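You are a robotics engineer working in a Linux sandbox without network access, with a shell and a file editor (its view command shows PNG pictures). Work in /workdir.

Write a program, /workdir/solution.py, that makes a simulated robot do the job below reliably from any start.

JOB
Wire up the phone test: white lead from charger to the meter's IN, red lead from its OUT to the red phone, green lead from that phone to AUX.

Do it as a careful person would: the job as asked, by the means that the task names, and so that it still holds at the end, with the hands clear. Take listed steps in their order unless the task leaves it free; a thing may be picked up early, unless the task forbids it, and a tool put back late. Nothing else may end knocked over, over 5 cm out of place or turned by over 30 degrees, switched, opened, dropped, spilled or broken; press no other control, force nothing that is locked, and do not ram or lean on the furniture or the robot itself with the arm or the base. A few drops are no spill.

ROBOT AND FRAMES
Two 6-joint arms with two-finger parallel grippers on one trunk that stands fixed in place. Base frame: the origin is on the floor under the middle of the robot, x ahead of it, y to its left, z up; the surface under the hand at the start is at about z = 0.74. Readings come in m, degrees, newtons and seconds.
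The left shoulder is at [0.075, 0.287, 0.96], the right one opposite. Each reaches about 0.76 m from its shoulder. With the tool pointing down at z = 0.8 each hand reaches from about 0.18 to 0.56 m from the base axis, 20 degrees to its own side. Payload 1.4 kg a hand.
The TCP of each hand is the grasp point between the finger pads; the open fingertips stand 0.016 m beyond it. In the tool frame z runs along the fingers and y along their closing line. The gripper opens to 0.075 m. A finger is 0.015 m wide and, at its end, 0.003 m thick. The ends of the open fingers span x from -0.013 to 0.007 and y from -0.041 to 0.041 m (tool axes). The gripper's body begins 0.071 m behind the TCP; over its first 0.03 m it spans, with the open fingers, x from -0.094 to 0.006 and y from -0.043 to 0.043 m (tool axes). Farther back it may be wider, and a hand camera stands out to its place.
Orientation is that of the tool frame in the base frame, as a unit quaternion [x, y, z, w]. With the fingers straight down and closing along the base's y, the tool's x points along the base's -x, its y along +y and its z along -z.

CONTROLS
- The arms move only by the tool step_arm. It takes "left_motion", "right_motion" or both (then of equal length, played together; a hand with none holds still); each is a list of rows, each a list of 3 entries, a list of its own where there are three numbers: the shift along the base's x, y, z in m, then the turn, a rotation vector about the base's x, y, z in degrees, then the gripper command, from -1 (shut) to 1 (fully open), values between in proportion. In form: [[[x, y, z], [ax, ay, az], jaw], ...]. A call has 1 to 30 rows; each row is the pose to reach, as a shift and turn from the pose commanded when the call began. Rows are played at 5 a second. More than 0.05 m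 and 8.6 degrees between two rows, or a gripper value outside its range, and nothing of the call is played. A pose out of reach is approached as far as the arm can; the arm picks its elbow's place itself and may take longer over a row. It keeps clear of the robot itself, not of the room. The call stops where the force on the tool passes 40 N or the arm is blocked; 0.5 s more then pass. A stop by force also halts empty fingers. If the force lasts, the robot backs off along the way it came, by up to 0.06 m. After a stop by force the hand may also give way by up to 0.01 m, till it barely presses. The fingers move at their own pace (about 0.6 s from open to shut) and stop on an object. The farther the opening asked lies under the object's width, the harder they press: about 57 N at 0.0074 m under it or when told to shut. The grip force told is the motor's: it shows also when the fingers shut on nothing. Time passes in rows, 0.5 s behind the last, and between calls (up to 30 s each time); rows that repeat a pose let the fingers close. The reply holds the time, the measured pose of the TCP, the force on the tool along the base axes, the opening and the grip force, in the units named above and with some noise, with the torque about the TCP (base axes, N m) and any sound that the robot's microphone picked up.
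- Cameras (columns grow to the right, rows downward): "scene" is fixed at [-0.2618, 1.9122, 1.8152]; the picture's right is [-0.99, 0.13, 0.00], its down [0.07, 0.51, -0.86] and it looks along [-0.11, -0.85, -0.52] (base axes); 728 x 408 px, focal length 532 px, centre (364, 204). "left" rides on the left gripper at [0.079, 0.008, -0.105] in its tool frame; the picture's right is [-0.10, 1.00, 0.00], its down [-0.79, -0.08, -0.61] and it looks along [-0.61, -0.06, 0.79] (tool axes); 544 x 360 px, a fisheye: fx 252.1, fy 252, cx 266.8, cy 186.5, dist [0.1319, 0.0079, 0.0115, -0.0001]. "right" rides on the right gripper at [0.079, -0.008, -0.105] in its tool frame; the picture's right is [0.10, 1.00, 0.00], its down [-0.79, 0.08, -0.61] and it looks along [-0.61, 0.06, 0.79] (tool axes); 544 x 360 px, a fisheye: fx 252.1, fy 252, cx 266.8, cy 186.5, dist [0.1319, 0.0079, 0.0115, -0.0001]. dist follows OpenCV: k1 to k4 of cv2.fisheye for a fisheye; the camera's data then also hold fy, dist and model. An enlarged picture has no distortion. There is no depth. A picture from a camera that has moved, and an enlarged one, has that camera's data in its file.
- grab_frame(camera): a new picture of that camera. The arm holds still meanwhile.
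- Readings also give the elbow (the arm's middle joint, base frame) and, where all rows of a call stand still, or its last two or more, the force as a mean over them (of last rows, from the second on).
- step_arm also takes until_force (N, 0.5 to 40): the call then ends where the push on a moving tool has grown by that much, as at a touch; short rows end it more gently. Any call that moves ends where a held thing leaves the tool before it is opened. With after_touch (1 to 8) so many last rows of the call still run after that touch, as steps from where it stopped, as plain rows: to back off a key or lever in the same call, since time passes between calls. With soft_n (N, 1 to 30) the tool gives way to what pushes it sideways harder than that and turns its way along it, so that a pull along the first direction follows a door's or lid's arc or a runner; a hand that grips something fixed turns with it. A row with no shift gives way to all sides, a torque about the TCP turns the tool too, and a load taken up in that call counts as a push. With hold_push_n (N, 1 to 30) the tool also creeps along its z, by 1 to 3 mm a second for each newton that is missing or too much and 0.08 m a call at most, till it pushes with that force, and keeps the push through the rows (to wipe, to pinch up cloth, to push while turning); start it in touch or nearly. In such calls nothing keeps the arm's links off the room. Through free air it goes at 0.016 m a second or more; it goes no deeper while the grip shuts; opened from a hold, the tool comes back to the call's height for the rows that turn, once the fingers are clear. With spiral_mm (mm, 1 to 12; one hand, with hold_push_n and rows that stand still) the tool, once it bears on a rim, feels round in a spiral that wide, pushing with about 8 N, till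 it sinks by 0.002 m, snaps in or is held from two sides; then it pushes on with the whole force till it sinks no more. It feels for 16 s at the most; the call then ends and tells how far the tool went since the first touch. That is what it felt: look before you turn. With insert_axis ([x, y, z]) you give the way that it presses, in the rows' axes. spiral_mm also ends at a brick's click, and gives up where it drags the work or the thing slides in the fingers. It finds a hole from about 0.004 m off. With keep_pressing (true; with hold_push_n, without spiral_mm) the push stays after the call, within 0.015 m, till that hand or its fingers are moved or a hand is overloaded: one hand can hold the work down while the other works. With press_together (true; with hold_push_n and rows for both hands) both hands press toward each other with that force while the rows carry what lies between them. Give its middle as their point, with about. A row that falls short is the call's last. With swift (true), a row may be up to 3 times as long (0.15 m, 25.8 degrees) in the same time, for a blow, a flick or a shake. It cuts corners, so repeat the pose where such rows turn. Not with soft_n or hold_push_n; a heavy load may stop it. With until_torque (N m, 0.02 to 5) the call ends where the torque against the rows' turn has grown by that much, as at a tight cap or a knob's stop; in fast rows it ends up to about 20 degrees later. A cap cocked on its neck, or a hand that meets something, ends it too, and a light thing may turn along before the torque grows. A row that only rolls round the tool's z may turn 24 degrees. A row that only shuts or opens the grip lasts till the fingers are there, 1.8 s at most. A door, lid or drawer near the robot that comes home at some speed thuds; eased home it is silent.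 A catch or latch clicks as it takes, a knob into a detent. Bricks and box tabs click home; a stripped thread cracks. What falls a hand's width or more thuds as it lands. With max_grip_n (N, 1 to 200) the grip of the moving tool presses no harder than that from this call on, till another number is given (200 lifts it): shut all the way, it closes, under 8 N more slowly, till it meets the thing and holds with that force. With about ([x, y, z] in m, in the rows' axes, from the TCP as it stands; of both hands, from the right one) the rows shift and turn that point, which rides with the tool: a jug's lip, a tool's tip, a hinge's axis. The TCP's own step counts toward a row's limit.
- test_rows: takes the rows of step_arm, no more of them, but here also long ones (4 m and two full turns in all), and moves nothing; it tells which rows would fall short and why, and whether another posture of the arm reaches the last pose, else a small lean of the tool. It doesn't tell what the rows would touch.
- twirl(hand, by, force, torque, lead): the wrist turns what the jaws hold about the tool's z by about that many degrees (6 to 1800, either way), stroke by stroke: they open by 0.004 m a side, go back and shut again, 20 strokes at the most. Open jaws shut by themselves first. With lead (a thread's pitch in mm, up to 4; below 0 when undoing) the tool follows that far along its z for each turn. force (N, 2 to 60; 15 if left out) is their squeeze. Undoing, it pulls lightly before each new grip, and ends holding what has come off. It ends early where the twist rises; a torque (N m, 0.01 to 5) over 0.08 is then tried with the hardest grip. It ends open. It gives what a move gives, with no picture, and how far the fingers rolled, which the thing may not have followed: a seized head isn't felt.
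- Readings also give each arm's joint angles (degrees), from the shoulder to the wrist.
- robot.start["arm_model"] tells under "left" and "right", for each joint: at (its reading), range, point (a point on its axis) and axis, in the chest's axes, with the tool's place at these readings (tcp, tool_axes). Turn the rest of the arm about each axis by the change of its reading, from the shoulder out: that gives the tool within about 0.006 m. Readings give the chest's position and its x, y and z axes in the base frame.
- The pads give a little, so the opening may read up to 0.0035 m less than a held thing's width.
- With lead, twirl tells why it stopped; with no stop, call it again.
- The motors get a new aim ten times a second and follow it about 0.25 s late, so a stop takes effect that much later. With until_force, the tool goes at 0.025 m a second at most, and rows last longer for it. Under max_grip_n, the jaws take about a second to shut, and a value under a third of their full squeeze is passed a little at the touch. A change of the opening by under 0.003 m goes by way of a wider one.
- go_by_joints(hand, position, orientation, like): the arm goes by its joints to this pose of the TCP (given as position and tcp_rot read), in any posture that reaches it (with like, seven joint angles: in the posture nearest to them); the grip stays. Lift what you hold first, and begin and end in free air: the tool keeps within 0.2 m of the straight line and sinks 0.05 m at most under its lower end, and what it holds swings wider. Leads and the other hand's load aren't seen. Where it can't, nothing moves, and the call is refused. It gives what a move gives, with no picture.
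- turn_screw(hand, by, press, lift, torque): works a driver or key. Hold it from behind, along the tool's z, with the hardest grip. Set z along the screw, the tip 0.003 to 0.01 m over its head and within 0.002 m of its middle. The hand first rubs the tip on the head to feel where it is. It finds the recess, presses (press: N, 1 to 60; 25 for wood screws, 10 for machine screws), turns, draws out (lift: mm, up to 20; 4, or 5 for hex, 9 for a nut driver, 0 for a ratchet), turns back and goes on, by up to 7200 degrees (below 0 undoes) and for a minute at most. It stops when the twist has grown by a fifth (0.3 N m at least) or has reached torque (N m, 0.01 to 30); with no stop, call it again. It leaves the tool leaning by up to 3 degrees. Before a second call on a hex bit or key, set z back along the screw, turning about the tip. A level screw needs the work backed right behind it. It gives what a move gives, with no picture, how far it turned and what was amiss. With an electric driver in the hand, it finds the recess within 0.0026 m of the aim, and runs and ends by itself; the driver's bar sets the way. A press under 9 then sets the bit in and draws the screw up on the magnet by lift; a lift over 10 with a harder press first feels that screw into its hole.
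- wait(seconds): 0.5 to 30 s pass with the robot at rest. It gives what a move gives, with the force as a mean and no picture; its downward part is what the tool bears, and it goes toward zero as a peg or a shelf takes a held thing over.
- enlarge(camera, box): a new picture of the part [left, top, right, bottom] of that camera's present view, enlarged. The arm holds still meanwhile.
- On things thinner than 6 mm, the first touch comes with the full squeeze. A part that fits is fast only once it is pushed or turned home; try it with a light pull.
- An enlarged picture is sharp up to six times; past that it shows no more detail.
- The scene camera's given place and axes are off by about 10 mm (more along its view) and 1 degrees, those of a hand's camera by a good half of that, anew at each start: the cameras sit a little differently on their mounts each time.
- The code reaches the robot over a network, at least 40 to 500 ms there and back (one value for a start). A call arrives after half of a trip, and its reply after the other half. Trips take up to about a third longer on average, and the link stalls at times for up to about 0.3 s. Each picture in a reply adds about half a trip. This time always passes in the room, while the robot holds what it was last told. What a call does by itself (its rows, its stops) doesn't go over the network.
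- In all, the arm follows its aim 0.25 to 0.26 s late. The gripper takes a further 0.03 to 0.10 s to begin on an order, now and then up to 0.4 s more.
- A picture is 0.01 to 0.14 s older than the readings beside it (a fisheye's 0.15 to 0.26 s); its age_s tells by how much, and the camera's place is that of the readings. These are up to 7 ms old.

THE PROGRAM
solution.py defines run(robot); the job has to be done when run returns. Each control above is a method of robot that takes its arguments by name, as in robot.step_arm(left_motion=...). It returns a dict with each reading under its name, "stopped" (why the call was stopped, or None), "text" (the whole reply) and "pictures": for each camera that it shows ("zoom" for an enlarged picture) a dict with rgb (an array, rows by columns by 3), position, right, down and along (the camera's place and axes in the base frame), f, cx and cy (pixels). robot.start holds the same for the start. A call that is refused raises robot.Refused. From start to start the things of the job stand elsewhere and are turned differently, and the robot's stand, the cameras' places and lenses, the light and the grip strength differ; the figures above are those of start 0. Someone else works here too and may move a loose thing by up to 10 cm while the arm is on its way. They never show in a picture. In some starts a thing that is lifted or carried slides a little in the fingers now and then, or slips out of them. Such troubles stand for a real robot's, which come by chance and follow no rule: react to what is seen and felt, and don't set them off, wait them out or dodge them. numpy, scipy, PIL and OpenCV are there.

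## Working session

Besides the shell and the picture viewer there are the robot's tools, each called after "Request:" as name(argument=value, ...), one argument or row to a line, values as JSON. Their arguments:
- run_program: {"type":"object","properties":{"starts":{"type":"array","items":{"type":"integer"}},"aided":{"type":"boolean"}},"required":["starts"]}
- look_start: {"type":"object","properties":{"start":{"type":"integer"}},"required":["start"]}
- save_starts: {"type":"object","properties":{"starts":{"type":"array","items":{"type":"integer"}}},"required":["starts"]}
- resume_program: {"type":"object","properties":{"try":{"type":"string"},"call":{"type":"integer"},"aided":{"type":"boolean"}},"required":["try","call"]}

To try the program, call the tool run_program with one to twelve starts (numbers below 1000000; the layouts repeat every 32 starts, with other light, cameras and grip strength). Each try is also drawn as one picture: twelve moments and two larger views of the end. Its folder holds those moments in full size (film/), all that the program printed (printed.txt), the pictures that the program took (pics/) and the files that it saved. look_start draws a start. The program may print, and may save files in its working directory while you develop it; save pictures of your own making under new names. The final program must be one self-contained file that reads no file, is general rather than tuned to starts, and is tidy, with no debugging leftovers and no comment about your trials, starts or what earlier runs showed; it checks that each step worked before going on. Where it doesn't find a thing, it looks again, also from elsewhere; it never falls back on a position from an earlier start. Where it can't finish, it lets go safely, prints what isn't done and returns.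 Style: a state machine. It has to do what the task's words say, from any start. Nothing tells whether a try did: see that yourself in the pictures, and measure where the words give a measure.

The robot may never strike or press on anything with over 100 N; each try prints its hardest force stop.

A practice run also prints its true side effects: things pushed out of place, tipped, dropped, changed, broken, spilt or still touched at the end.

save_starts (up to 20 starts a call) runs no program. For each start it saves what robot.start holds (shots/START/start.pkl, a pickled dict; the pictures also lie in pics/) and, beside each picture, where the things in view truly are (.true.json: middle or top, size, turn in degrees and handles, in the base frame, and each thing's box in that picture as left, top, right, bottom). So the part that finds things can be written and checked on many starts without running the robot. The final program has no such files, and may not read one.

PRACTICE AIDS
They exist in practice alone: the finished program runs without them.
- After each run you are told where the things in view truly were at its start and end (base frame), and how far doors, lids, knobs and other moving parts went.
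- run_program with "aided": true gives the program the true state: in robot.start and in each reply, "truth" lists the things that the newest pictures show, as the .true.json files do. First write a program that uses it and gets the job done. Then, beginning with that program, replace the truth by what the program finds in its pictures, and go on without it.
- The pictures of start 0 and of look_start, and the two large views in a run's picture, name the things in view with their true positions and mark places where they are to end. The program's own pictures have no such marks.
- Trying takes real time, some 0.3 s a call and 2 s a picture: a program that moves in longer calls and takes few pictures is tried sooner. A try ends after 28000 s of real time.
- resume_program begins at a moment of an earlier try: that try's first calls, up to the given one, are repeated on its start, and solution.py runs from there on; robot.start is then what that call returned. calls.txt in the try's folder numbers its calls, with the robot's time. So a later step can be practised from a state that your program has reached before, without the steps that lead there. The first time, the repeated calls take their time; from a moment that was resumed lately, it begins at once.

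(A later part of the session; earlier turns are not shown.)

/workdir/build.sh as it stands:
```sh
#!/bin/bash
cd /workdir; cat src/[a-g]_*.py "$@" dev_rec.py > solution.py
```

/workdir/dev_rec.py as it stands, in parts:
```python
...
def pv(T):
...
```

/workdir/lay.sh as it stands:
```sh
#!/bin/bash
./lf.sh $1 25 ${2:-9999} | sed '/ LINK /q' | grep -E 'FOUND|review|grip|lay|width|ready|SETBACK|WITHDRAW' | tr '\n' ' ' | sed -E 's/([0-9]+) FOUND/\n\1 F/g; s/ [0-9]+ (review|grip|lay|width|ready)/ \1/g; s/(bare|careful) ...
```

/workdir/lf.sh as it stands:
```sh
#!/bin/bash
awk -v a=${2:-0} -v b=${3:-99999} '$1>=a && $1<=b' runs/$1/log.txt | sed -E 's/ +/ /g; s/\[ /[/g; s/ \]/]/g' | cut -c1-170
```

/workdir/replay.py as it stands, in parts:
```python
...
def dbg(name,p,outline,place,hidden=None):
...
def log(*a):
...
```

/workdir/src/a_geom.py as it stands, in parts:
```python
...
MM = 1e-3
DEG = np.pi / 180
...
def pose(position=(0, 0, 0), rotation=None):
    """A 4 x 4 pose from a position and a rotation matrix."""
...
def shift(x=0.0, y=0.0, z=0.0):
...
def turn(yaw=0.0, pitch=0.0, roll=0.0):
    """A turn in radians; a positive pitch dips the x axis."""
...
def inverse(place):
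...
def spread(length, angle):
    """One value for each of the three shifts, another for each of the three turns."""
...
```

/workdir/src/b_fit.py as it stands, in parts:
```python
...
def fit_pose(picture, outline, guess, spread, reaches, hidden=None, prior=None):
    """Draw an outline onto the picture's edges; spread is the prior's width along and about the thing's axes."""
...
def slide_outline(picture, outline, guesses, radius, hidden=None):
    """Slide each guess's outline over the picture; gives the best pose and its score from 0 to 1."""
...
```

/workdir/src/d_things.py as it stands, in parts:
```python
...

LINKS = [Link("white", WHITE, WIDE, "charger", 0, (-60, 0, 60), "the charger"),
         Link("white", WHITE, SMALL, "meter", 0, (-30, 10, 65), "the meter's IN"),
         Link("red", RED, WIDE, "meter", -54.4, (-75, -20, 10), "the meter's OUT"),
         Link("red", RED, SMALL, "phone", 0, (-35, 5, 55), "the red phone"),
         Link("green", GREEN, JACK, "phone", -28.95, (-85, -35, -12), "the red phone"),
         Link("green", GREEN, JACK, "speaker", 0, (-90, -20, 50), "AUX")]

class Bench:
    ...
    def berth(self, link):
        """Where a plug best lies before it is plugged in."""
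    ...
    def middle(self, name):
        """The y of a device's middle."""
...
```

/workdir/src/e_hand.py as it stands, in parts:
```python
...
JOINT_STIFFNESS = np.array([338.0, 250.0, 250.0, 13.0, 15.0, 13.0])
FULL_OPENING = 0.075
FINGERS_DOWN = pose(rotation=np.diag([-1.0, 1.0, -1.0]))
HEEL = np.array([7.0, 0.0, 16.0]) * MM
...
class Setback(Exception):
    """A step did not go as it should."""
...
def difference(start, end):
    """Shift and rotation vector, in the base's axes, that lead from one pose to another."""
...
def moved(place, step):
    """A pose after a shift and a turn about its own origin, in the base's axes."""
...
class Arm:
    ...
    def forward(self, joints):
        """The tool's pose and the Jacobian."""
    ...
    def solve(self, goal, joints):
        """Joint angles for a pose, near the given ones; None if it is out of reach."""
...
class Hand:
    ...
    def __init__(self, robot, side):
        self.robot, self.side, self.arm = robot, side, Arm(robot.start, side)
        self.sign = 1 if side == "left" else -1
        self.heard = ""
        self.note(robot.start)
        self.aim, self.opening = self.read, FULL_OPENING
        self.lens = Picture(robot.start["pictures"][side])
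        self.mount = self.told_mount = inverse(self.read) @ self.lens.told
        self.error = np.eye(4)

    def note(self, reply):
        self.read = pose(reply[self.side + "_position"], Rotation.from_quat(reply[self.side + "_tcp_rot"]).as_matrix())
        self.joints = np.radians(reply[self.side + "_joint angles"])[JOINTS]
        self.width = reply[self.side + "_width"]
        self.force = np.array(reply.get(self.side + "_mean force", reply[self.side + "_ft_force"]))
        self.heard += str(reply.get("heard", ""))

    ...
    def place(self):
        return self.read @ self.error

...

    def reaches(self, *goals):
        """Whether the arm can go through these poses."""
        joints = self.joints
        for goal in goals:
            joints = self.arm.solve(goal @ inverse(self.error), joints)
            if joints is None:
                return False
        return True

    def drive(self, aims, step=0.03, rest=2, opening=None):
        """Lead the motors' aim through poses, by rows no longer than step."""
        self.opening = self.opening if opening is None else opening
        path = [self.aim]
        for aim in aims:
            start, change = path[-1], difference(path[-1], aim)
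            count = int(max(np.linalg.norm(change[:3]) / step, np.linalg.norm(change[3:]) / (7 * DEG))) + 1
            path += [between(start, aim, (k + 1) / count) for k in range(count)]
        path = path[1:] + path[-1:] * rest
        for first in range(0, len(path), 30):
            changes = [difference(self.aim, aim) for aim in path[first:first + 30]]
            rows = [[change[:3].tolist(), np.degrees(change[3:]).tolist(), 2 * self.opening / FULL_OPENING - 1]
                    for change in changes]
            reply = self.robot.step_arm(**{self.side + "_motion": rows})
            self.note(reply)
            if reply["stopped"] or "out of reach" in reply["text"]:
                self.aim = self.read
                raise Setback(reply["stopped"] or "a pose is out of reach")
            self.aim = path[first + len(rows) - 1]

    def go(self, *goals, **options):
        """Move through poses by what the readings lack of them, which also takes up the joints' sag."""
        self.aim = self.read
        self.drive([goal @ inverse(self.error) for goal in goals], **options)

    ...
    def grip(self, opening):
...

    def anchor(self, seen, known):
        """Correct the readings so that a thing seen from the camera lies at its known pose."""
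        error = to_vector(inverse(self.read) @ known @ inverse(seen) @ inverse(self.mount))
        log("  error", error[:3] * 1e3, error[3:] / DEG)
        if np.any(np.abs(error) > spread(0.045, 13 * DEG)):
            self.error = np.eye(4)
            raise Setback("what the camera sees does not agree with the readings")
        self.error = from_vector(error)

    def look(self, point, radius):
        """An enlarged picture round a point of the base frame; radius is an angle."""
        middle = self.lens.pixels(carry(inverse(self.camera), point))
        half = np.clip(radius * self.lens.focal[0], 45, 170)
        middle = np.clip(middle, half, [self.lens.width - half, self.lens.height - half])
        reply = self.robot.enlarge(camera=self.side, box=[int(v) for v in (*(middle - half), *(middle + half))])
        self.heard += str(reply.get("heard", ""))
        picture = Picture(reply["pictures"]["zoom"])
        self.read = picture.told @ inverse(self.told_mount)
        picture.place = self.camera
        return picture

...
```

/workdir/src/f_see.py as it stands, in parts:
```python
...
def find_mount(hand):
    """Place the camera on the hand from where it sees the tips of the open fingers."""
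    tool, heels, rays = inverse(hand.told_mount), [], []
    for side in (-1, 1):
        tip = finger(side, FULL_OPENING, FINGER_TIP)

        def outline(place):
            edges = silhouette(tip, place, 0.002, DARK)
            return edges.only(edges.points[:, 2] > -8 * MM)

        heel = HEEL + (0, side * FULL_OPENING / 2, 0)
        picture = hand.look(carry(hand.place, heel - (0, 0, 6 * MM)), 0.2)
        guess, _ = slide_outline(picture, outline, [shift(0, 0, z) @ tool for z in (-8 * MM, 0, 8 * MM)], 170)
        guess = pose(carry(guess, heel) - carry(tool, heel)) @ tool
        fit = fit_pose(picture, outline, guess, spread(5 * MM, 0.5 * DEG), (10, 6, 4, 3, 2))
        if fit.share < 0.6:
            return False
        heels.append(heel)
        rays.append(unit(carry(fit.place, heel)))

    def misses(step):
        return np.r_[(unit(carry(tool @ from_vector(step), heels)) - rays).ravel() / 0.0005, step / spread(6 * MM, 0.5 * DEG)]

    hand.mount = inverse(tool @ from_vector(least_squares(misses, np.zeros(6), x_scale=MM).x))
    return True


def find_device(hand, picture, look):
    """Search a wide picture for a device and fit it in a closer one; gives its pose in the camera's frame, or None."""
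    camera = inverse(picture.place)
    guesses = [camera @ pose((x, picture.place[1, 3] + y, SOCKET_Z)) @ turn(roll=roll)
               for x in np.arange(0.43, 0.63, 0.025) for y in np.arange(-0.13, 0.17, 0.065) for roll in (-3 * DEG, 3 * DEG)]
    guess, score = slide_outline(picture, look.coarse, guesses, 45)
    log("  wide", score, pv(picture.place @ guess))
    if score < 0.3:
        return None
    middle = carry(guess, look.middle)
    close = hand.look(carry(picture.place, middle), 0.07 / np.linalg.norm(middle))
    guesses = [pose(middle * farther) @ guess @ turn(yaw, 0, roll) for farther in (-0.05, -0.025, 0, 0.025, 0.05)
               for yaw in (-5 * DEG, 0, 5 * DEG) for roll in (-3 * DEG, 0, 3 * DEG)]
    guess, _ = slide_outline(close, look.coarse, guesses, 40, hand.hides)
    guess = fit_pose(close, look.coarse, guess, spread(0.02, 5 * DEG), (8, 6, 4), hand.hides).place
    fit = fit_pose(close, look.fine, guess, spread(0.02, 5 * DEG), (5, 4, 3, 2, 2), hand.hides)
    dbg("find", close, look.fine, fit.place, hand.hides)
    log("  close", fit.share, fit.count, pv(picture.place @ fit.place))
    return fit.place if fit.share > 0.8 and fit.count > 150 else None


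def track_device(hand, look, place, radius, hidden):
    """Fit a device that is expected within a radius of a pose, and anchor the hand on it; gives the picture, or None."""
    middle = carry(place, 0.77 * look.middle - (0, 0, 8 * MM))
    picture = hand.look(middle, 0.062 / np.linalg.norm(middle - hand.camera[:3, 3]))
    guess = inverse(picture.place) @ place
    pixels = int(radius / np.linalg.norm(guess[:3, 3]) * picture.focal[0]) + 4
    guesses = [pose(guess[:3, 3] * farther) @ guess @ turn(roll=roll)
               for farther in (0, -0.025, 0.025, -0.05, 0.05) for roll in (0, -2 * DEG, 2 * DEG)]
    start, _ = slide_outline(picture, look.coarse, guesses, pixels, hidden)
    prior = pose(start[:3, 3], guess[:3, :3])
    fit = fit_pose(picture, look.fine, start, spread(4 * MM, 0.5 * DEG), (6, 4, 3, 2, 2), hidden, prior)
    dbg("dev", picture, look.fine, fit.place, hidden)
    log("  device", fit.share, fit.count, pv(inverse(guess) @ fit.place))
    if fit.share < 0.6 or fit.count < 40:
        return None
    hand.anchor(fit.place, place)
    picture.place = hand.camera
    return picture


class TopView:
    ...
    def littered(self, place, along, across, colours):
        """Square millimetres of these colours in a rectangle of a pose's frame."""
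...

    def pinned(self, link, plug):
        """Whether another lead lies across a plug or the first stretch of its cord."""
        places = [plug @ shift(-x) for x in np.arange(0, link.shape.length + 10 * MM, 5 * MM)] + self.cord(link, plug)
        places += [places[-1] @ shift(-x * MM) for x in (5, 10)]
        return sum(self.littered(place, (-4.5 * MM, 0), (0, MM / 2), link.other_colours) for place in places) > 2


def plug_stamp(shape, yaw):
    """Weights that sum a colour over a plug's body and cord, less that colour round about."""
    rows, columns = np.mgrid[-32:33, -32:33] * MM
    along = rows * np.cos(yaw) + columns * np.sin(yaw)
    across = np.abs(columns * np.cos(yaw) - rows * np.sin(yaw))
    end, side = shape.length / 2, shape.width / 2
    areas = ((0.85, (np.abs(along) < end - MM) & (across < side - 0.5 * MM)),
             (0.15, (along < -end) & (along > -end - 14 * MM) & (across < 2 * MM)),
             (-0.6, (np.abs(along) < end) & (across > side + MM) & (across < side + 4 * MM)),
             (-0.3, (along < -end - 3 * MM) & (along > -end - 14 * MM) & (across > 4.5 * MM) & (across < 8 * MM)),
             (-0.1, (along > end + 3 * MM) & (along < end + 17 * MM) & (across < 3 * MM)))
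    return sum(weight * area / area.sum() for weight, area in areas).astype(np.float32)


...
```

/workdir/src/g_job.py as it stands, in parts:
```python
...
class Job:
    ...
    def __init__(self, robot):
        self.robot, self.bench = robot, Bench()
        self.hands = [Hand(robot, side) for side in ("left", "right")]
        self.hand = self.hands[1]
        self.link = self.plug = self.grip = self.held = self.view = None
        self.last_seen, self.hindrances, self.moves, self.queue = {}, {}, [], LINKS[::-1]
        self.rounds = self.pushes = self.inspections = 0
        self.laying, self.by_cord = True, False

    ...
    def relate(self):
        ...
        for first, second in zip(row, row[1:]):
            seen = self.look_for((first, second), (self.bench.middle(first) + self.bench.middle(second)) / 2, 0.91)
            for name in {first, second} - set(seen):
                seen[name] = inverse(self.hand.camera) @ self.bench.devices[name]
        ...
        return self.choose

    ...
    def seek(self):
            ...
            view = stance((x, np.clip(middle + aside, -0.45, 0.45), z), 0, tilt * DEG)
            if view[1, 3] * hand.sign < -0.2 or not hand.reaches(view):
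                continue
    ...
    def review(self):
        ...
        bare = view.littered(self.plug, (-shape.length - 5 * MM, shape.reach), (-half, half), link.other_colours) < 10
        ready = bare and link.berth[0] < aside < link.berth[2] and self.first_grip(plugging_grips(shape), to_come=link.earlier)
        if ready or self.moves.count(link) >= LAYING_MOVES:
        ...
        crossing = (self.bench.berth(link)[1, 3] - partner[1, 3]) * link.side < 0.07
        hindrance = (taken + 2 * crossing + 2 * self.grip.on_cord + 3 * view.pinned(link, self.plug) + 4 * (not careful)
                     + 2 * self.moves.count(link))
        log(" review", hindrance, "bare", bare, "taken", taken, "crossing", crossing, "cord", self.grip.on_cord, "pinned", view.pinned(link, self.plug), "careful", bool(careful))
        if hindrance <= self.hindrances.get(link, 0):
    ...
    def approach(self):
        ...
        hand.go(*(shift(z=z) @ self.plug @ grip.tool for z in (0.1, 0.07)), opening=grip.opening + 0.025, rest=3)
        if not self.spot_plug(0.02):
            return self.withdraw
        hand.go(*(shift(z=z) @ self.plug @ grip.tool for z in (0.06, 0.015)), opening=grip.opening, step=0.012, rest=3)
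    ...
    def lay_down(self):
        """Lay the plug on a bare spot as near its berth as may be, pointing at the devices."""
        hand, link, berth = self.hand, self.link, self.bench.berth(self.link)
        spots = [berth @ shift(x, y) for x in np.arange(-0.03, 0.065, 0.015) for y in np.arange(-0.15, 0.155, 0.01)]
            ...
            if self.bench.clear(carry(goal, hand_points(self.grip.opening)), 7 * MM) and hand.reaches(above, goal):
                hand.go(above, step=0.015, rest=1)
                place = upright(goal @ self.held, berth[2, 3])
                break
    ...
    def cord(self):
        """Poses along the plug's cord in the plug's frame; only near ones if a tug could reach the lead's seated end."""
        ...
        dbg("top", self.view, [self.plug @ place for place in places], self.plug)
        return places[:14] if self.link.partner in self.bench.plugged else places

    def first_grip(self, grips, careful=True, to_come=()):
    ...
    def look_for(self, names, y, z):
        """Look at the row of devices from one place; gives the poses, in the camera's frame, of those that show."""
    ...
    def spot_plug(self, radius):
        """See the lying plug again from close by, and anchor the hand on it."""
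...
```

View /workdir/view/a.png

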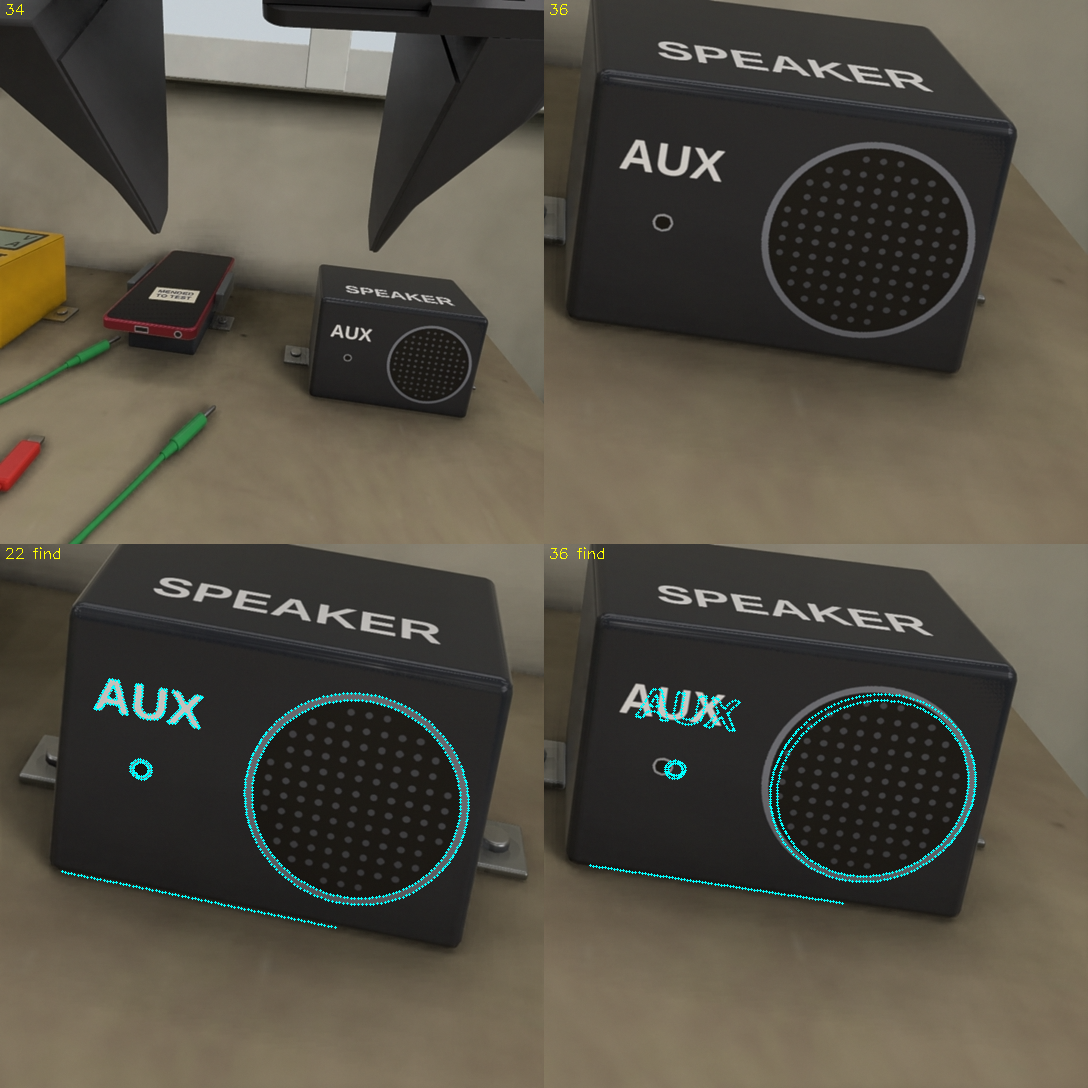

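```bash
cd /workdir && python - <<'EOF'
def sub(p,*pairs):
    s=open(p).read()
    for a,b in pairs:
        assert s.count(a)==1,(p,a,s.count(a))
        s=s.replace(a,b)
    open(p,'w').write(s)
import inspect; open('ed.py','w').write('''def sub(p,*pairs):
    s=open(p).read()
    for a,b in pairs:
        assert s.count(a)==1,(p,a,s.count(a))
        s=s.replace(a,b)
    open(p,'w').write(s)
def cut(p,a,b,new):
    s=open(p).read(); i=s.index(a); j=s.index(b,i); open(p,'w').write(s[:i]+new+s[j:])
''')
from ed import *
p='src/e_hand.py'
sub(p,("FULL_OPENING = 0.075\n","JOINT_DOUBT = np.array([0.4, 0.4, 0.4, 3.0, 3.0, 3.0]) * DEG\nFULL_OPENING = 0.075\n"),
('''        self.heard = ""
        self.note(robot.start)
''','''        self.heard, self.offsets, self.bias = "", np.zeros(6), np.zeros(6)
        self.note(robot.start)
'''),
("        self.error = np.eye(4)\n\n    def note","\n    def note"),
('''        self.width = reply[self.side + "_width"]
''','''        self.error = self.error_at(self.joints)
        self.width = reply[self.side + "_width"]
'''),
("return self.read @ self.error","return moved(self.read, self.error)"),
("self.drive([goal @ inverse(self.error) for goal in goals], **options)","self.drive(self.readings(*goals) or [moved(goal, -self.error) for goal in goals], **options)"))
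cut(p,"    def reaches(self","    def drive(",'''    def error_at(self, joints):
        """The shift and turn from the tool's reading to its true pose."""
        return self.arm.forward(joints)[1] @ self.offsets + self.bias

    def readings(self, *goals):
        """What the arm will read at each of these poses; None if it cannot go through them."""
        joints, readings = self.joints, []
        for goal in goals:
            joints = self.arm.solve(moved(goal, -self.error_at(joints)), joints)
            if joints is None:
                return None
            readings.append(moved(goal, -self.error_at(joints)))
        return readings

''')
cut(p,"    def anchor(self","    def look(",'''    def anchor(self, seen, known):
        """Correct the readings so that a thing seen from the camera lies at its known pose.
        What the joints' offsets can explain is laid on them, so that it carries over to other postures."""
        error = difference(self.read, known @ inverse(seen) @ inverse(self.mount))
        log("  error", error[:3] * 1e3, error[3:] / DEG)
        if np.any(np.abs(error) > spread(0.05, 13 * DEG)):
            self.error, self.offsets, self.bias = np.zeros((3, 6))
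            raise Setback("what the camera sees does not agree with the readings")
        jacobian = self.arm.forward(self.joints)[1]
        doubt = jacobian * JOINT_DOUBT ** 2
        self.offsets = doubt.T @ np.linalg.solve(doubt @ jacobian.T + np.diag(spread(8 * MM, 0.7 * DEG) ** 2), error)
        self.error, self.bias = error, error - jacobian @ self.offsets

''')
p='src/f_see.py'
cut(p,"    guesses = [pose(middle * farther)","def track_device",'''    for _ in range(2):
        guesses = [pose(middle * farther) @ guess @ turn(yaw, 0, roll) for farther in (-0.05, -0.025, 0, 0.025, 0.05)
                   for yaw in (-5 * DEG, 0, 5 * DEG) for roll in (-3 * DEG, 0, 3 * DEG)]
        guess, _ = slide_outline(close, look.coarse, guesses, 40, hand.hides)
        fit = fit_pose(close, look.coarse, guess, spread(0.02, 5 * DEG), (8, 6, 4), hand.hides)
        fit = fit_pose(close, look.fine, fit.place, spread(0.02, 5 * DEG), (5, 4, 3, 2, 2), hand.hides)
        dbg("find", close, look.fine, fit.place, hand.hides)
        log("  close", fit.share, fit.count, pv(picture.place @ fit.place))
        if fit.share > 0.8 and fit.count > 150:
            return fit.place
    return None


''')
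sub(p,("if score < 0.3:","if score < 0.25:"))
cut(p,"    def pinned(self","def plug_stamp",'''    def overlap(self, link, plug, width):
        """Square millimetres of other leads on a strip along a plug and its half of the cord."""
        places = [plug @ shift(-x) for x in np.arange(0, link.shape.length + 10 * MM, 5 * MM)] + self.cord(link, plug)
        places += [places[-1] @ shift(-x * MM) for x in (5, 10)]
        return sum(self.littered(place, (-4.5 * MM, 0), ((MM - width) / 2, width / 2), link.other_colours) for place in places)


''')
p='src/d_things.py'
sub(p,("(-60, 0, 60)","(-50, 25, 90)"),("(-30, 10, 65)","(-20, 35, 75)"),("(-75, -20, 10)","(-70, -15, 10)"),("(-35, 5, 55)","(-30, 10, 55)"),
 ("(-85, -35, -12)","(-95, -55, -15)"),("(-90, -20, 50)","(-95, -45, 40)"))
p='src/g_job.py'
s=open(p).read().replace("hand.reaches(","hand.readings("); open(p,'w').write(s)
sub(p,('''            seen = self.look_for((first, second), (self.bench.middle(first) + self.bench.middle(second)) / 2, 0.91)
''','''            for aside, z in ((0, 0.91), (-0.02, 0.92), (0.02, 0.9)):
                seen = self.look_for((first, second), (self.bench.middle(first) + self.bench.middle(second)) / 2 + aside, z)
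                if len(seen) == 2:
                    break
'''),
('''        ready = bare and link.berth[0]''','''        self.tangled, pinned = view.overlap(link, self.plug, 11 * MM) > 15, view.overlap(link, self.plug, MM) > 2
        ready = bare and not self.tangled and link.berth[0]'''),
("3 * view.pinned(link, self.plug) + 4 * (not careful)\n                     + 2 * self.moves.count(link))","3 * pinned + 4 * (not careful) + 2 * self.moves.count(link))"),
('"pinned", view.pinned(link, self.plug),','"pinned", pinned, "tangled", self.tangled,'),
("self.laying, self.by_cord = True, False","self.laying, self.by_cord, self.tangled = True, False, False"),
('''        if not self.spot_plug(0.02):
''','''        if not self.spot_plug(0.03) and not (grip.on_cord and self.rounds > 1):
'''),
('''        return places[:14] if self.link.partner in self.bench.plugged else places
''','''        places, tried = places[:14] if self.link.partner in self.bench.plugged else places, 3 * (self.rounds // 3)
        return places[tried:] + places[:tried]
'''),
('''                hand.go(above, step=0.015, rest=1)
''','''                beyond = 0.4 * (spot[1, 3] - place[1, 3]) - 0.05 * link.side * self.tangled
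                swing = shift(y=np.clip(beyond, -0.05, 0.05) * self.laying) @ above
                hand.go(*[swing] * bool(hand.readings(swing)), above, step=0.015, rest=1)
'''),
('''        """Lay the plug on a bare spot as near its berth as may be, pointing at the devices."""''',
'''        """Lay the plug on a bare spot as near its berth as may be, pointing at the devices.
        A swing beyond that spot brings the trailing cord along, and off another lead."""'''))
EOF
sed -i 's/(taken|crossing|cord|pinned) False/(taken|crossing|cord|pinned|tangled) False/' lay.sh
./build.sh && python replay.py 021_start25 22-36 new log | grep -E "close|devices" | tail -4
```

```text
(no output)
```

```bash
cd /workdir && sed -i 's/if score < 0.25:/if score < 0.3:/' solution.py && python replay.py 021_start25 22-36 new log | grep -E "close|devices|diverged" | tail -3; ./build.sh
```

```text
36   close 0.41 278 [ 466.3 -328.1  749.     1.1    4.2    4.5]
36   close 0.96 648 [ 463.1 -323.5  752.4   -1.9    5.     1.7]
36  devices [484.3 179.  780.   -0.3] [483.6  35.8 780.   -0.2] [ 481.  -163.3  780.    -0.2] [ 480.9 -322.3  780.    -0.3] [ 17.8 -13.5   0.    0.7]
```

Request:
run_program(
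  starts=[13,25,12,17],
)

```text
start 13: the program ran to its end; ended at 1123 s after 627 calls; force stops 0; side effects: none; picture: runs/022_start13/film.png
truly, at the start (base frame, m): white lead middle [0.317, 0.119, 0.743]; white wide plug middle [0.439, 0.142, 0.744], turned -98.0 degrees; white small plug middle [0.381, 0.038, 0.744], turned -107.0 degrees; red lead middle [0.311, 0.019, 0.742]; red wide plug middle [0.407, 0.085, 0.744], turned -86.0 degrees; red small plug middle [0.411, -0.035, 0.744], turned -86.0 degrees; green lead middle [0.365, -0.307, 0.742]; green jack plug middle [0.419, -0.198, 0.744], turned -55.0 degrees; green jack plug middle [0.478, -0.303, 0.744], turned -55.0 degrees; new charging board middle [0.4, 0.45, 0.751], turned -90.0 degrees; burnt charging board middle [0.35, 0.34, 0.743], turned -90.0 degrees; board rest middle [0.4, 0.45, 0.744], turned -90.0 degrees; phone leaflet middle [0.616, 0.64, 0.882], turned -90.0 degrees
truly, at the end (base frame, m): white lead middle [0.419, 0.054, 0.759]; white wide plug middle [0.511, 0.13, 0.78], turned -90.0 degrees; white small plug middle [0.511, -0.013, 0.78], turned -90.0 degrees; red lead middle [0.361, -0.057, 0.745]; red wide plug middle [0.444, -0.076, 0.747], turned -163.0 degrees; red small plug middle [0.405, -0.173, 0.744], turned -126.0 degrees; green lead middle [0.331, -0.356, 0.742]; green jack plug middle [0.432, -0.295, 0.744], turned -90.0 degrees; green jack plug middle [0.432, -0.413, 0.745], turned -89.0 degrees; burnt charging board middle [0.35, 0.34, 0.743], turned -90.0 degrees; new charging board middle [0.4, 0.45, 0.751], turned -90.0 degrees; board rest middle [0.4, 0.45, 0.744], turned -90.0 degrees; phone leaflet middle [0.616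, 0.64, 0.882], turned -90.0 degrees
Not done: the red lead's wide plug in the meter's OUT; the red lead's small plug in the red phone; the green lead's jack plug in the red phone; the green lead's jack plug in AUX

start 25: the program ran to its end; ended at 996 s after 657 calls; force stops 0; side effects: none; picture: runs/022_start25/film.png
truly, at the start (base frame, m): white lead middle [0.236, 0.069, 0.742]; white wide plug middle [0.314, 0.157, 0.744], turned -70.0 degrees; white small plug middle [0.342, 0.045, 0.744], turned -70.0 degrees; red lead middle [0.293, -0.067, 0.743]; red wide plug middle [0.397, -0.008, 0.744], turned -90.0 degrees; red small plug middle [0.385, -0.128, 0.744], turned -90.0 degrees; green lead middle [0.368, -0.12, 0.742]; green jack plug middle [0.49, -0.114, 0.744], turned -116.0 degrees; green jack plug middle [0.427, -0.217, 0.744], turned -116.0 degrees; burnt charging board middle [0.3, 0.39, 0.743], turned -90.0 degrees
truly, at the end (base frame, m): white lead middle [0.368, 0.107, 0.76]; white wide plug middle [0.461, 0.18, 0.78], turned -90.0 degrees; white small plug middle [0.461, 0.037, 0.78], turned -90.0 degrees; red lead middle [0.367, -0.09, 0.76]; red wide plug middle [0.461, -0.017, 0.78], turned -90.0 degrees; red small plug middle [0.461, -0.161, 0.78], turned -90.0 degrees; green lead middle [0.367, -0.251, 0.76]; green jack plug middle [0.464, -0.19, 0.78], turned -90.0 degrees; green jack plug middle [0.464, -0.32, 0.78], turned -90.0 degrees; burnt charging board middle [0.3, 0.39, 0.743], turned -90.0 degrees; new charging board middle [0.35, 0.5, 0.751], turned -90.0 degrees; board rest middle [0.35, 0.5, 0.744], turned -90.0 degrees; phone leaflet middle [0.566, 0.69, 0.882], turned -90.0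 degrees
All three leads are plugged in.

start 12: the program ran to its end; ended at 1105 s after 657 calls; force stops 0; side effects: none; picture: runs/022_start12/film.png
truly, at the start (base frame, m): white lead middle [0.369, 0.083, 0.742]; white wide plug middle [0.469, 0.146, 0.744], turned -86.0 degrees; white small plug middle [0.464, 0.03, 0.744], turned -86.0 degrees; red lead middle [0.391, -0.117, 0.742]; red wide plug middle [0.476, -0.034, 0.744], turned -79.0 degrees; red small plug middle [0.495, -0.153, 0.744], turned -75.0 degrees; green lead middle [0.312, -0.11, 0.743]; green jack plug middle [0.433, -0.106, 0.745], turned -115.0 degrees; green jack plug middle [0.37, -0.208, 0.744], turned -117.0 degrees; burnt charging board middle [0.35, 0.44, 0.743], turned -90.0 degrees; new charging board middle [0.4, 0.55, 0.751], turned -90.0 degrees; board rest middle [0.4, 0.55, 0.744], turned -90.0 degrees
truly, at the end (base frame, m): white lead middle [0.418, 0.157, 0.76]; white wide plug middle [0.511, 0.23, 0.78], turned -90.0 degrees; white small plug middle [0.511, 0.087, 0.78], turned -90.0 degrees; red lead middle [0.417, -0.04, 0.76]; red wide plug middle [0.511, 0.033, 0.78], turned -90.0 degrees; red small plug middle [0.511, -0.111, 0.78], turned -90.0 degrees; green lead middle [0.417, -0.205, 0.76]; green jack plug middle [0.514, -0.14, 0.78], turned -90.0 degrees; green jack plug middle [0.514, -0.27, 0.78], turned -90.0 degrees; burnt charging board middle [0.35, 0.44, 0.743], turned -90.0 degrees; new charging board middle [0.4, 0.55, 0.751], turned -90.0 degrees; board rest middle [0.4, 0.55, 0.744], turned -90.0 degrees
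All three leads are plugged in.

start 17: the program ran to its end; ended at 855 s after 594 calls; force stops 0; side effects: none; picture: runs/022_start17/film.png
truly, at the start (base frame, m): white lead middle [0.226, 0.076, 0.743]; white wide plug middle [0.316, 0.158, 0.744], turned -74.0 degrees; white small plug middle [0.325, 0.04, 0.744], turned -74.0 degrees; red lead middle [0.293, 0.05, 0.742]; red wide plug middle [0.407, 0.082, 0.744], turned -103.0 degrees; red small plug middle [0.368, -0.032, 0.744], turned -103.0 degrees; green lead middle [0.345, -0.211, 0.742]; green jack plug middle [0.466, -0.221, 0.744], turned -123.0 degrees; green jack plug middle [0.391, -0.315, 0.744], turned -123.0 degrees; burnt charging board middle [0.3, 0.44, 0.743], turned -90.0 degrees; new charging board middle [0.35, 0.55, 0.751], turned -90.0 degrees; board rest middle [0.35, 0.55, 0.744], turned -90.0 degrees; phone leaflet middle [0.566, 0.74, 0.882], turned -90.0 degrees
truly, at the end (base frame, m): white lead middle [0.274, 0.198, 0.742]; white wide plug middle [0.379, 0.237, 0.744], turned -100.0 degrees; white small plug middle [0.362, 0.127, 0.744], turned -100.0 degrees; red lead middle [0.286, -0.02, 0.742]; red wide plug middle [0.386, 0.006, 0.744], turned -108.0 degrees; red small plug middle [0.376, -0.098, 0.744], turned -108.0 degrees; green lead middle [0.345, -0.211, 0.742]; green jack plug middle [0.466, -0.221, 0.744], turned -123.0 degrees; green jack plug middle [0.391, -0.315, 0.744], turned -123.0 degrees; burnt charging board middle [0.3, 0.44, 0.743], turned -90.0 degrees; new charging board middle [0.35, 0.55, 0.751], turned -90.0 degrees; board rest middle [0.35, 0.55, 0.744], turned -90.0 degrees
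Not done: the white lead's wide plug in the charger; the white lead's small plug in the meter's IN; the red lead's wide plug in the meter's OUT; the red lead's small plug in the red phone; the green lead's jack plug in the red phone; the green lead's jack plug in AUX
```

```bash
cd /workdir; for s in 13 17; do echo; echo == $s; ./lay.sh 022_start$s; done; n=$(grep -m1 "LINK 0" runs/022_start17/log.txt | cut -d' ' -f1);  ./lf.sh 022_start17 $n $((n+75)) | grep -vE 'creep|down|press|error|guess| [A-Z]+$' | cut -c1-120
```

```text
== 13

35 F 5 [478 -300 32] [-37 74] review 0 grip T 23 [-15 0 0] 33 width 7 lay [432 -418 -1] [-80 -45] 
61 F 4 [419 -194 43] [-99 48] review 0 grip T 23 [-15 0 0] 33 width 7 lay [435 -298 -1] [-80 -55] 
83 F 3 [424 -37 2] [-99 176] review 0 grip T 27 [-15 0 0] 33 width 11 lay [438 -204 -1] [-80 10] 
110 F 2 [399 80 68] [-131 149] review 3 pinned T tangled T 
114 F 1 [412 6 -14] [-115 21] review 1 taken T tangled T 
138 F 1 [411 5 -14] [-116 20] review 1 taken T tangled T grip T 27 [-15 0 0] 33 width 11 lay [448 18 -2] [-80 35] 
164 F 2 [400 78 63] [-129 147] review 3 pinned T tangled T 
178 F 1 [450 18 -4] [-78 34] review 3 taken T tangled T 
182 F 2 [400 79 63] [-129 148] review 3 pinned T tangled T grip T 31 [-18 0 0] 33 width 15 lay [444 -85 -2] [-80 -15] 
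218 F 1 [448 -36 30] [-77 -19] review 5 pinned T tangled T 
222 F 2 [440 -88 -4] [-83 -17] review 6 taken T pinned T tangled T 
226 F 1 [448 -35 30] [-77 -19] review 5 pinned T tangled T grip T 27 [-15 0 0] 33 width 11 lay [448 18 -2] [-80 35] 
260 F 2 [447 -72 -21] [-78 -1] review 5 pinned T tangled T 
264 F 1 [457 26 22] [-71 42] review 7 pinned T tangled T 
269 F 2 [447 -72 -21] [-78 -1] review 5 pinned T tangled T grip T 31 [-18 0 0] 33 width 14 lay [444 -85 -2] [-80 -15] 
309 F 1 [453 23 40] [-75 40] review 7 pinned T tangled T 
314 F 2 [446 -89 -14] [-78 -18] review 7 pinned T tangled T 
318 F 1 [454 23 40] [-74 40] review 7 pinned T tangled T grip T 27 [-15 0 0] 33 width 11 lay [448 18 -2] [-80 35] 
351 F 2 [440 -74 -19] [-84 -3] review 7 pinned T tangled T 
355 F 1 [451 25 19] [-76 41] ready F 
359 F 2 [440 -75 -20] [-84 -4] review 7 pinned T tangled T grip T 31 [-18 0 0] 33 width 14 lay [444 -85 -2] [-80 -15] 
400 F 1 [450 24 41] [-78 40] ready F 
405 F 2 [442 -90 -14] [-81 -20] ready F 

== 17

56 F 3 [375 -29 -11] [-92 76] review 0 grip T 27 [-15 0 0] 33 width 11 lay [390 -94 1] [-80 10] 
81 F 2 [412 89 13] [-53 49] review 4 taken T pinned T tangled T 
85 F 1 [331 47 24] [-136 -44] review 2 crossing T tangled T 
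89 F 0 [317 166 17] [-146 -68] review 0 grip F 31 [-18 0 0] 2 width 14 lay [365 261 1] [-95 25] 
134 F 2 [412 89 14] [-53 49] review 4 taken T pinned T tangled T 
138 F 1 [328 32 -40] [-139 -59] review 0 bare F tangled T grip T 27 [-15 0 0] 33 width 4 156 WITHDRAW 
161 F 1 [326 25 -39] [-141 -66] review 2 bare F cord T tangled T 
169 F 1 [326 25 -39] [-141 -66] review 0 bare F tangled T grip T 21 [-15 0 0] 33 width 4 188 WITHDRAW 
193 F 1 [326 24 -39] [-141 -67] review 2 bare F cord T tangled T grip F 17 [-60 -0 2] 2 width 2 lay [384 128 -39] [-80 35] 
232 F 2 [405 77 19] [-61 37] review 4 taken T pinned T tangled T 
240 F 1 [326 24 -38] [-141 -67] review 4 bare F cord T tangled T 
245 F 2 [406 78 19] [-60 38] review 4 taken T pinned T tangled T grip T 31 [-18 0 0] 33 width 14 lay [387 24 1] [-80 -15] 
293 F 1 [301 1 -30] [-167 -89] review 2 
302 F 1 [302 1 -30] [-166 -89] review 2 grip F 27 [-15 0 0] 2 width 11 lay [369 128 1] [-95 35] 
350 plug 0.91 80 [362.2 132.3 749.5 2. 0.6 0.3]
350 plug 0.42 37 [374. 129. 726.7 2.6 0.4 -0.3]
350 FOUND 1 [365.2 132.3 2.] [-99.4 39.3]
350 ready True
350 LINK 0 the white lead's wide plug in the charger
352 device 1.0 558 [1.2 0.2 -2.2 0.1 0.5 0.3]
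354 plug 0.87 86 [363.3 254.1 749.5 0.4 0.7 0.5]
354 plug 0.37 30 [382.4 252.8 729.9 -7.9 -0.8 0.3]
354 FOUND 0 [366. 253.9 0.4] [-95. 17.1]
354 grip True 31.0 [-18. 0. 0.] 33.0
356 plug 1.0 168 [361.9 251.2 741.1 0.2 1.5 -0.8]
356 spot [-4.1 -2.7 -3.4 -0.1]
358 plug 1.0 143 [365.8 254.2 743.6 0.3 0.1 -0.7]
358 spot [-0.2 0.2 -0.9 0.1]
369 TABLE wide plug [0. 0.6 -1.9] [-1.8 0.5 7.1]
370 width 0.3
374 device 1.0 558 [4.6 3.8 4.3 0.2 0.1 0.1]
376 plug 0.86 81 [370.7 247.7 746.4 1.4 0.6 0.2]
376 plug 0.36 28 [386.9 246.7 733. -6.4 -0.8 0.3]
376 FOUND 0 [371.8 247.6 1.4] [-89.4 10.6]
376 grip True 31.0 [-18. 0. 0.] 33.0
378 plug 1.0 166 [368. 243.2 739.9 1.1 1.4 -1.1]
378 spot [-3.9 -4.3 -4.6 -0.3]
380 plug 1.0 144 [371.4 248.4 744.7 1.3 -0. -0.8]
380 spot [-0.4 0.8 0.2 0.2]
390 TABLE wide plug [-0.6 0.1 -2.2] [-2.9 0.9 6.8]
391 width 4.2
395 device 1.0 558 [4.2 3.2 3.3 -0.1 0. 0.]
397 plug 0.86 81 [371. 239.5 749.6 -0.6 0.7 0.5]
397 plug 0.51 40 [375.4 237. 741.5 -0.6 0.3 -0.2]
397 FOUND 0 [374. 239.2 -0.6] [-87.4 2.2]
397 grip False 17.0 [-58. -0.2 0.] 15.0
399 plug 1.0 124 [369.5 237.9 746.7 -0.8 1.5 -0.5]
399 spot [-4.5 -1.4 2.2 -0.2]
401 plug 0.75 61 [374.1 239.7 742.9 -0.8 0.6 -0.1]
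401 spot [0.1 0.5 -1.6 0.]
415 TABLE wide plug [-0. -0.2 -5.3] [-0.2 0.1 1.6]
416 width 1.9
417 LAY_DOWN
418 lay [380.8 262.3 -0.6] [-80. 25.]
423 device 1.0 558 [4.8 -0.8 0. -0.2 -0. 0.]
425 plug 0.86 78 [376.1 251.9 747.7 -4.7 0.8 -0.1]
425 plug 0.54 37 [390.3 250.7 737.5 -5.5 -0.7 -0.]
425 FOUND 0 [378. 251.7 -4.7] [-83.1 14.5]
425 grip True 31.0 [-18. 0. 0.] 33.0
```

```bash
cd /workdir && grep -h mount runs/02[012]_start*/log.txt | sed -E 's/ +/ /g' | paste - -; head -8 runs/022_start17/log.txt; python pp.py 022_start17 2 3 4 6 7 8 142 358 380
```

```text
4 mount [-4.5 -4.2 -0.7 -0.1 0. -0. ]	8 mount [-5.2 -3.2 1.9 0.2 -0. -0. ]
4 mount [ 3.1 -4. -4.5 -0.1 0. 0. ]	8 mount [-0.3 2.6 1.4 0.4 -0.1 -0. ]
4 mount [ 0.1 -3.5 7.8 0.7 -0.1 0. ]	8 mount [ 8.1 1.2 6.4 0.3 -0. -0. ]
4 mount [ 3.1 1.9 0.9 0.2 -0. 0. ]	8 mount [-2.5 -5.9 2.5 -0.4 0. 0. ]
4 mount [-2.1 0.9 0.6 0.2 -0. 0. ]	8 mount [-3.4 0.9 -2. -0.4 0. 0. ]
4 mount [-1. -0. 9. 0.1 -0. -0. ]	8 mount [-2.3 -3.5 9.9 0.2 -0. -0. ]
4 mount [ 3.6 -4.2 9. -0.3 0. -0. ]	8 mount [-4.1 -2. 8.5 0.2 -0. -0. ]
4 mount [ 0.1 -3.5 7.8 0.7 -0.1 0. ]	8 mount [ 8.1 1.2 6.4 0.3 -0. -0. ]
4 mount [-1.6 -1.2 -7.3 -0.7 0.1 -0. ]	8 mount [ 5.2 -1.1 0.7 0.6 -0.1 -0. ]
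4 mount [-2.1 0.9 0.6 0.2 -0. 0. ]	8 mount [-3.4 0.9 -2. -0.4 0. 0. ]
7 mount [0. 0. 0. 0. 0. 0.]	11 mount [-0.2 2. 8.1 0.5 -0.1 -0. ]
4 mount [ 3.6 -4.2 9. -0.3 0. -0. ]	8 mount [-4.1 -2. 8.5 0.2 -0. -0. ]
0 CALIBRATE
7  mount [0. 0. 0. 0. 0. 0.]
11  mount [-0.2  2.   8.1  0.5 -0.1 -0. ]
11 SURVEY
13   wide 0.14 [ 518.  -313.6  753.4    0.8    4.3    5.3]
13   wide 0.1 [594.2 -28.5 788.4   4.6  -0.5  -0.8]
13   wide 0.57 [492.3 -85.2 783.7  -3.7  -1.6   1.5]
14   close 1.0 574 [475.5 -95.1 793.5   0.7  -1.7   3.2]
```

View /workdir/view/a.png

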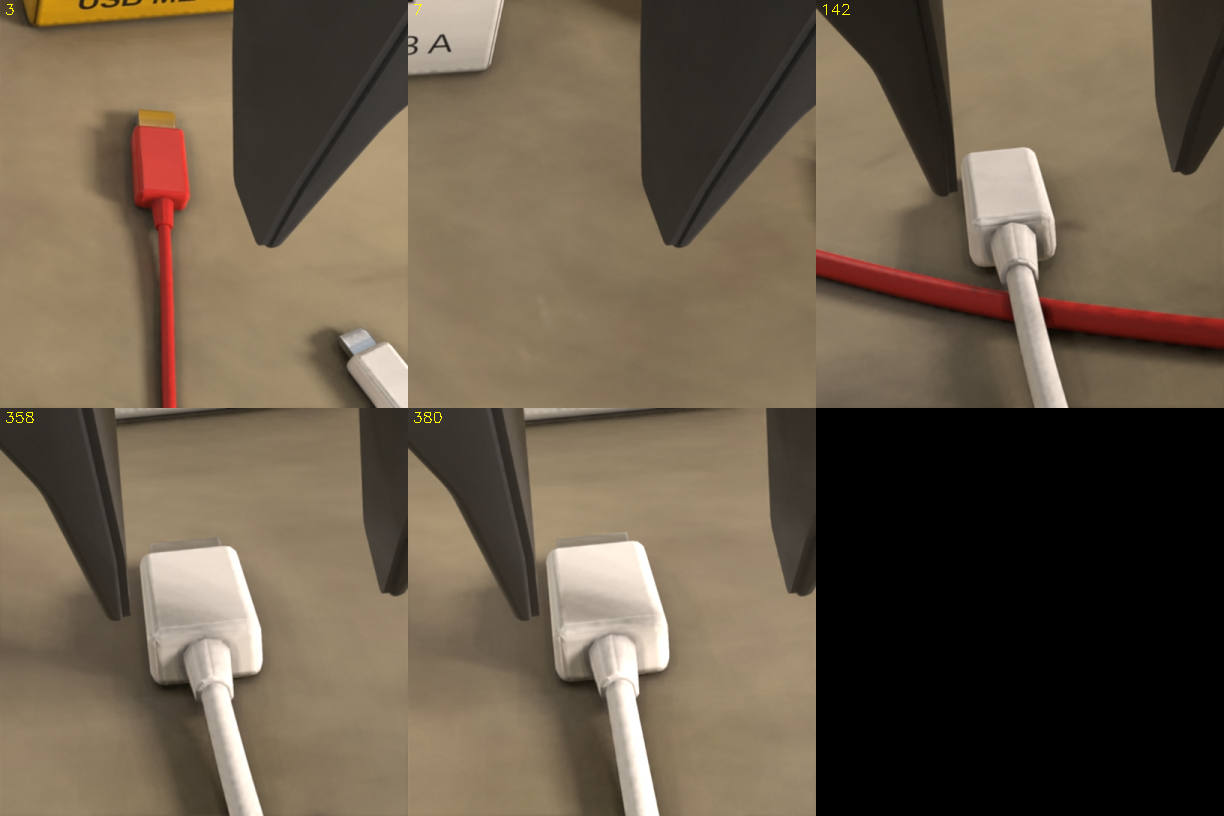

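```bash
cd /workdir && python - <<'EOF'
from ed import *
sub('src/f_see.py',('''        if fit.share < 0.6:
            return False
''','''        dbg("tip", picture, outline, fit.place)
        log("  tip", fit.share, fit.count, pv(inverse(tool) @ guess), pv(inverse(tool) @ fit.place))
        if fit.share < 0.6:
            return False
'''))
EOF
./build.sh; python replay.py 022_start17 1-11 new log
```

```text
3   tip 0.57 118 [ 5.4 -9.3 -0.8  0.   0.   0. ] [  3.7 -10.9   2.1  -0.1   0.2   0.4]
5   tip 0.57 118 [ 5.2 -9.4 -0.9  0.   0.   0. ] [  3.7 -10.9   2.1  -0.2   0.2   0.4]
7   tip 0.57 119 [ 5.2 -9.3 -0.9  0.   0.   0. ] [  3.5 -11.    2.3  -0.1   0.2   0.4]
7  mount [0. 0. 0. 0. 0. 0.]
10   tip 0.93 193 [ 6.6 -0.2 -5.3  0.   0.   0. ] [ 6.9 -0.2 -5.1 -0.7 -0.4  0.3]
11   tip 0.91 191 [ 7.4 -0.4 -4.9  0.   0.   0. ] [ 7.8 -0.7 -6.   0.3 -0.8  0.2]
11  mount [-0.2  2.   8.1  0.5 -0.1 -0. ]
11 SURVEY
```

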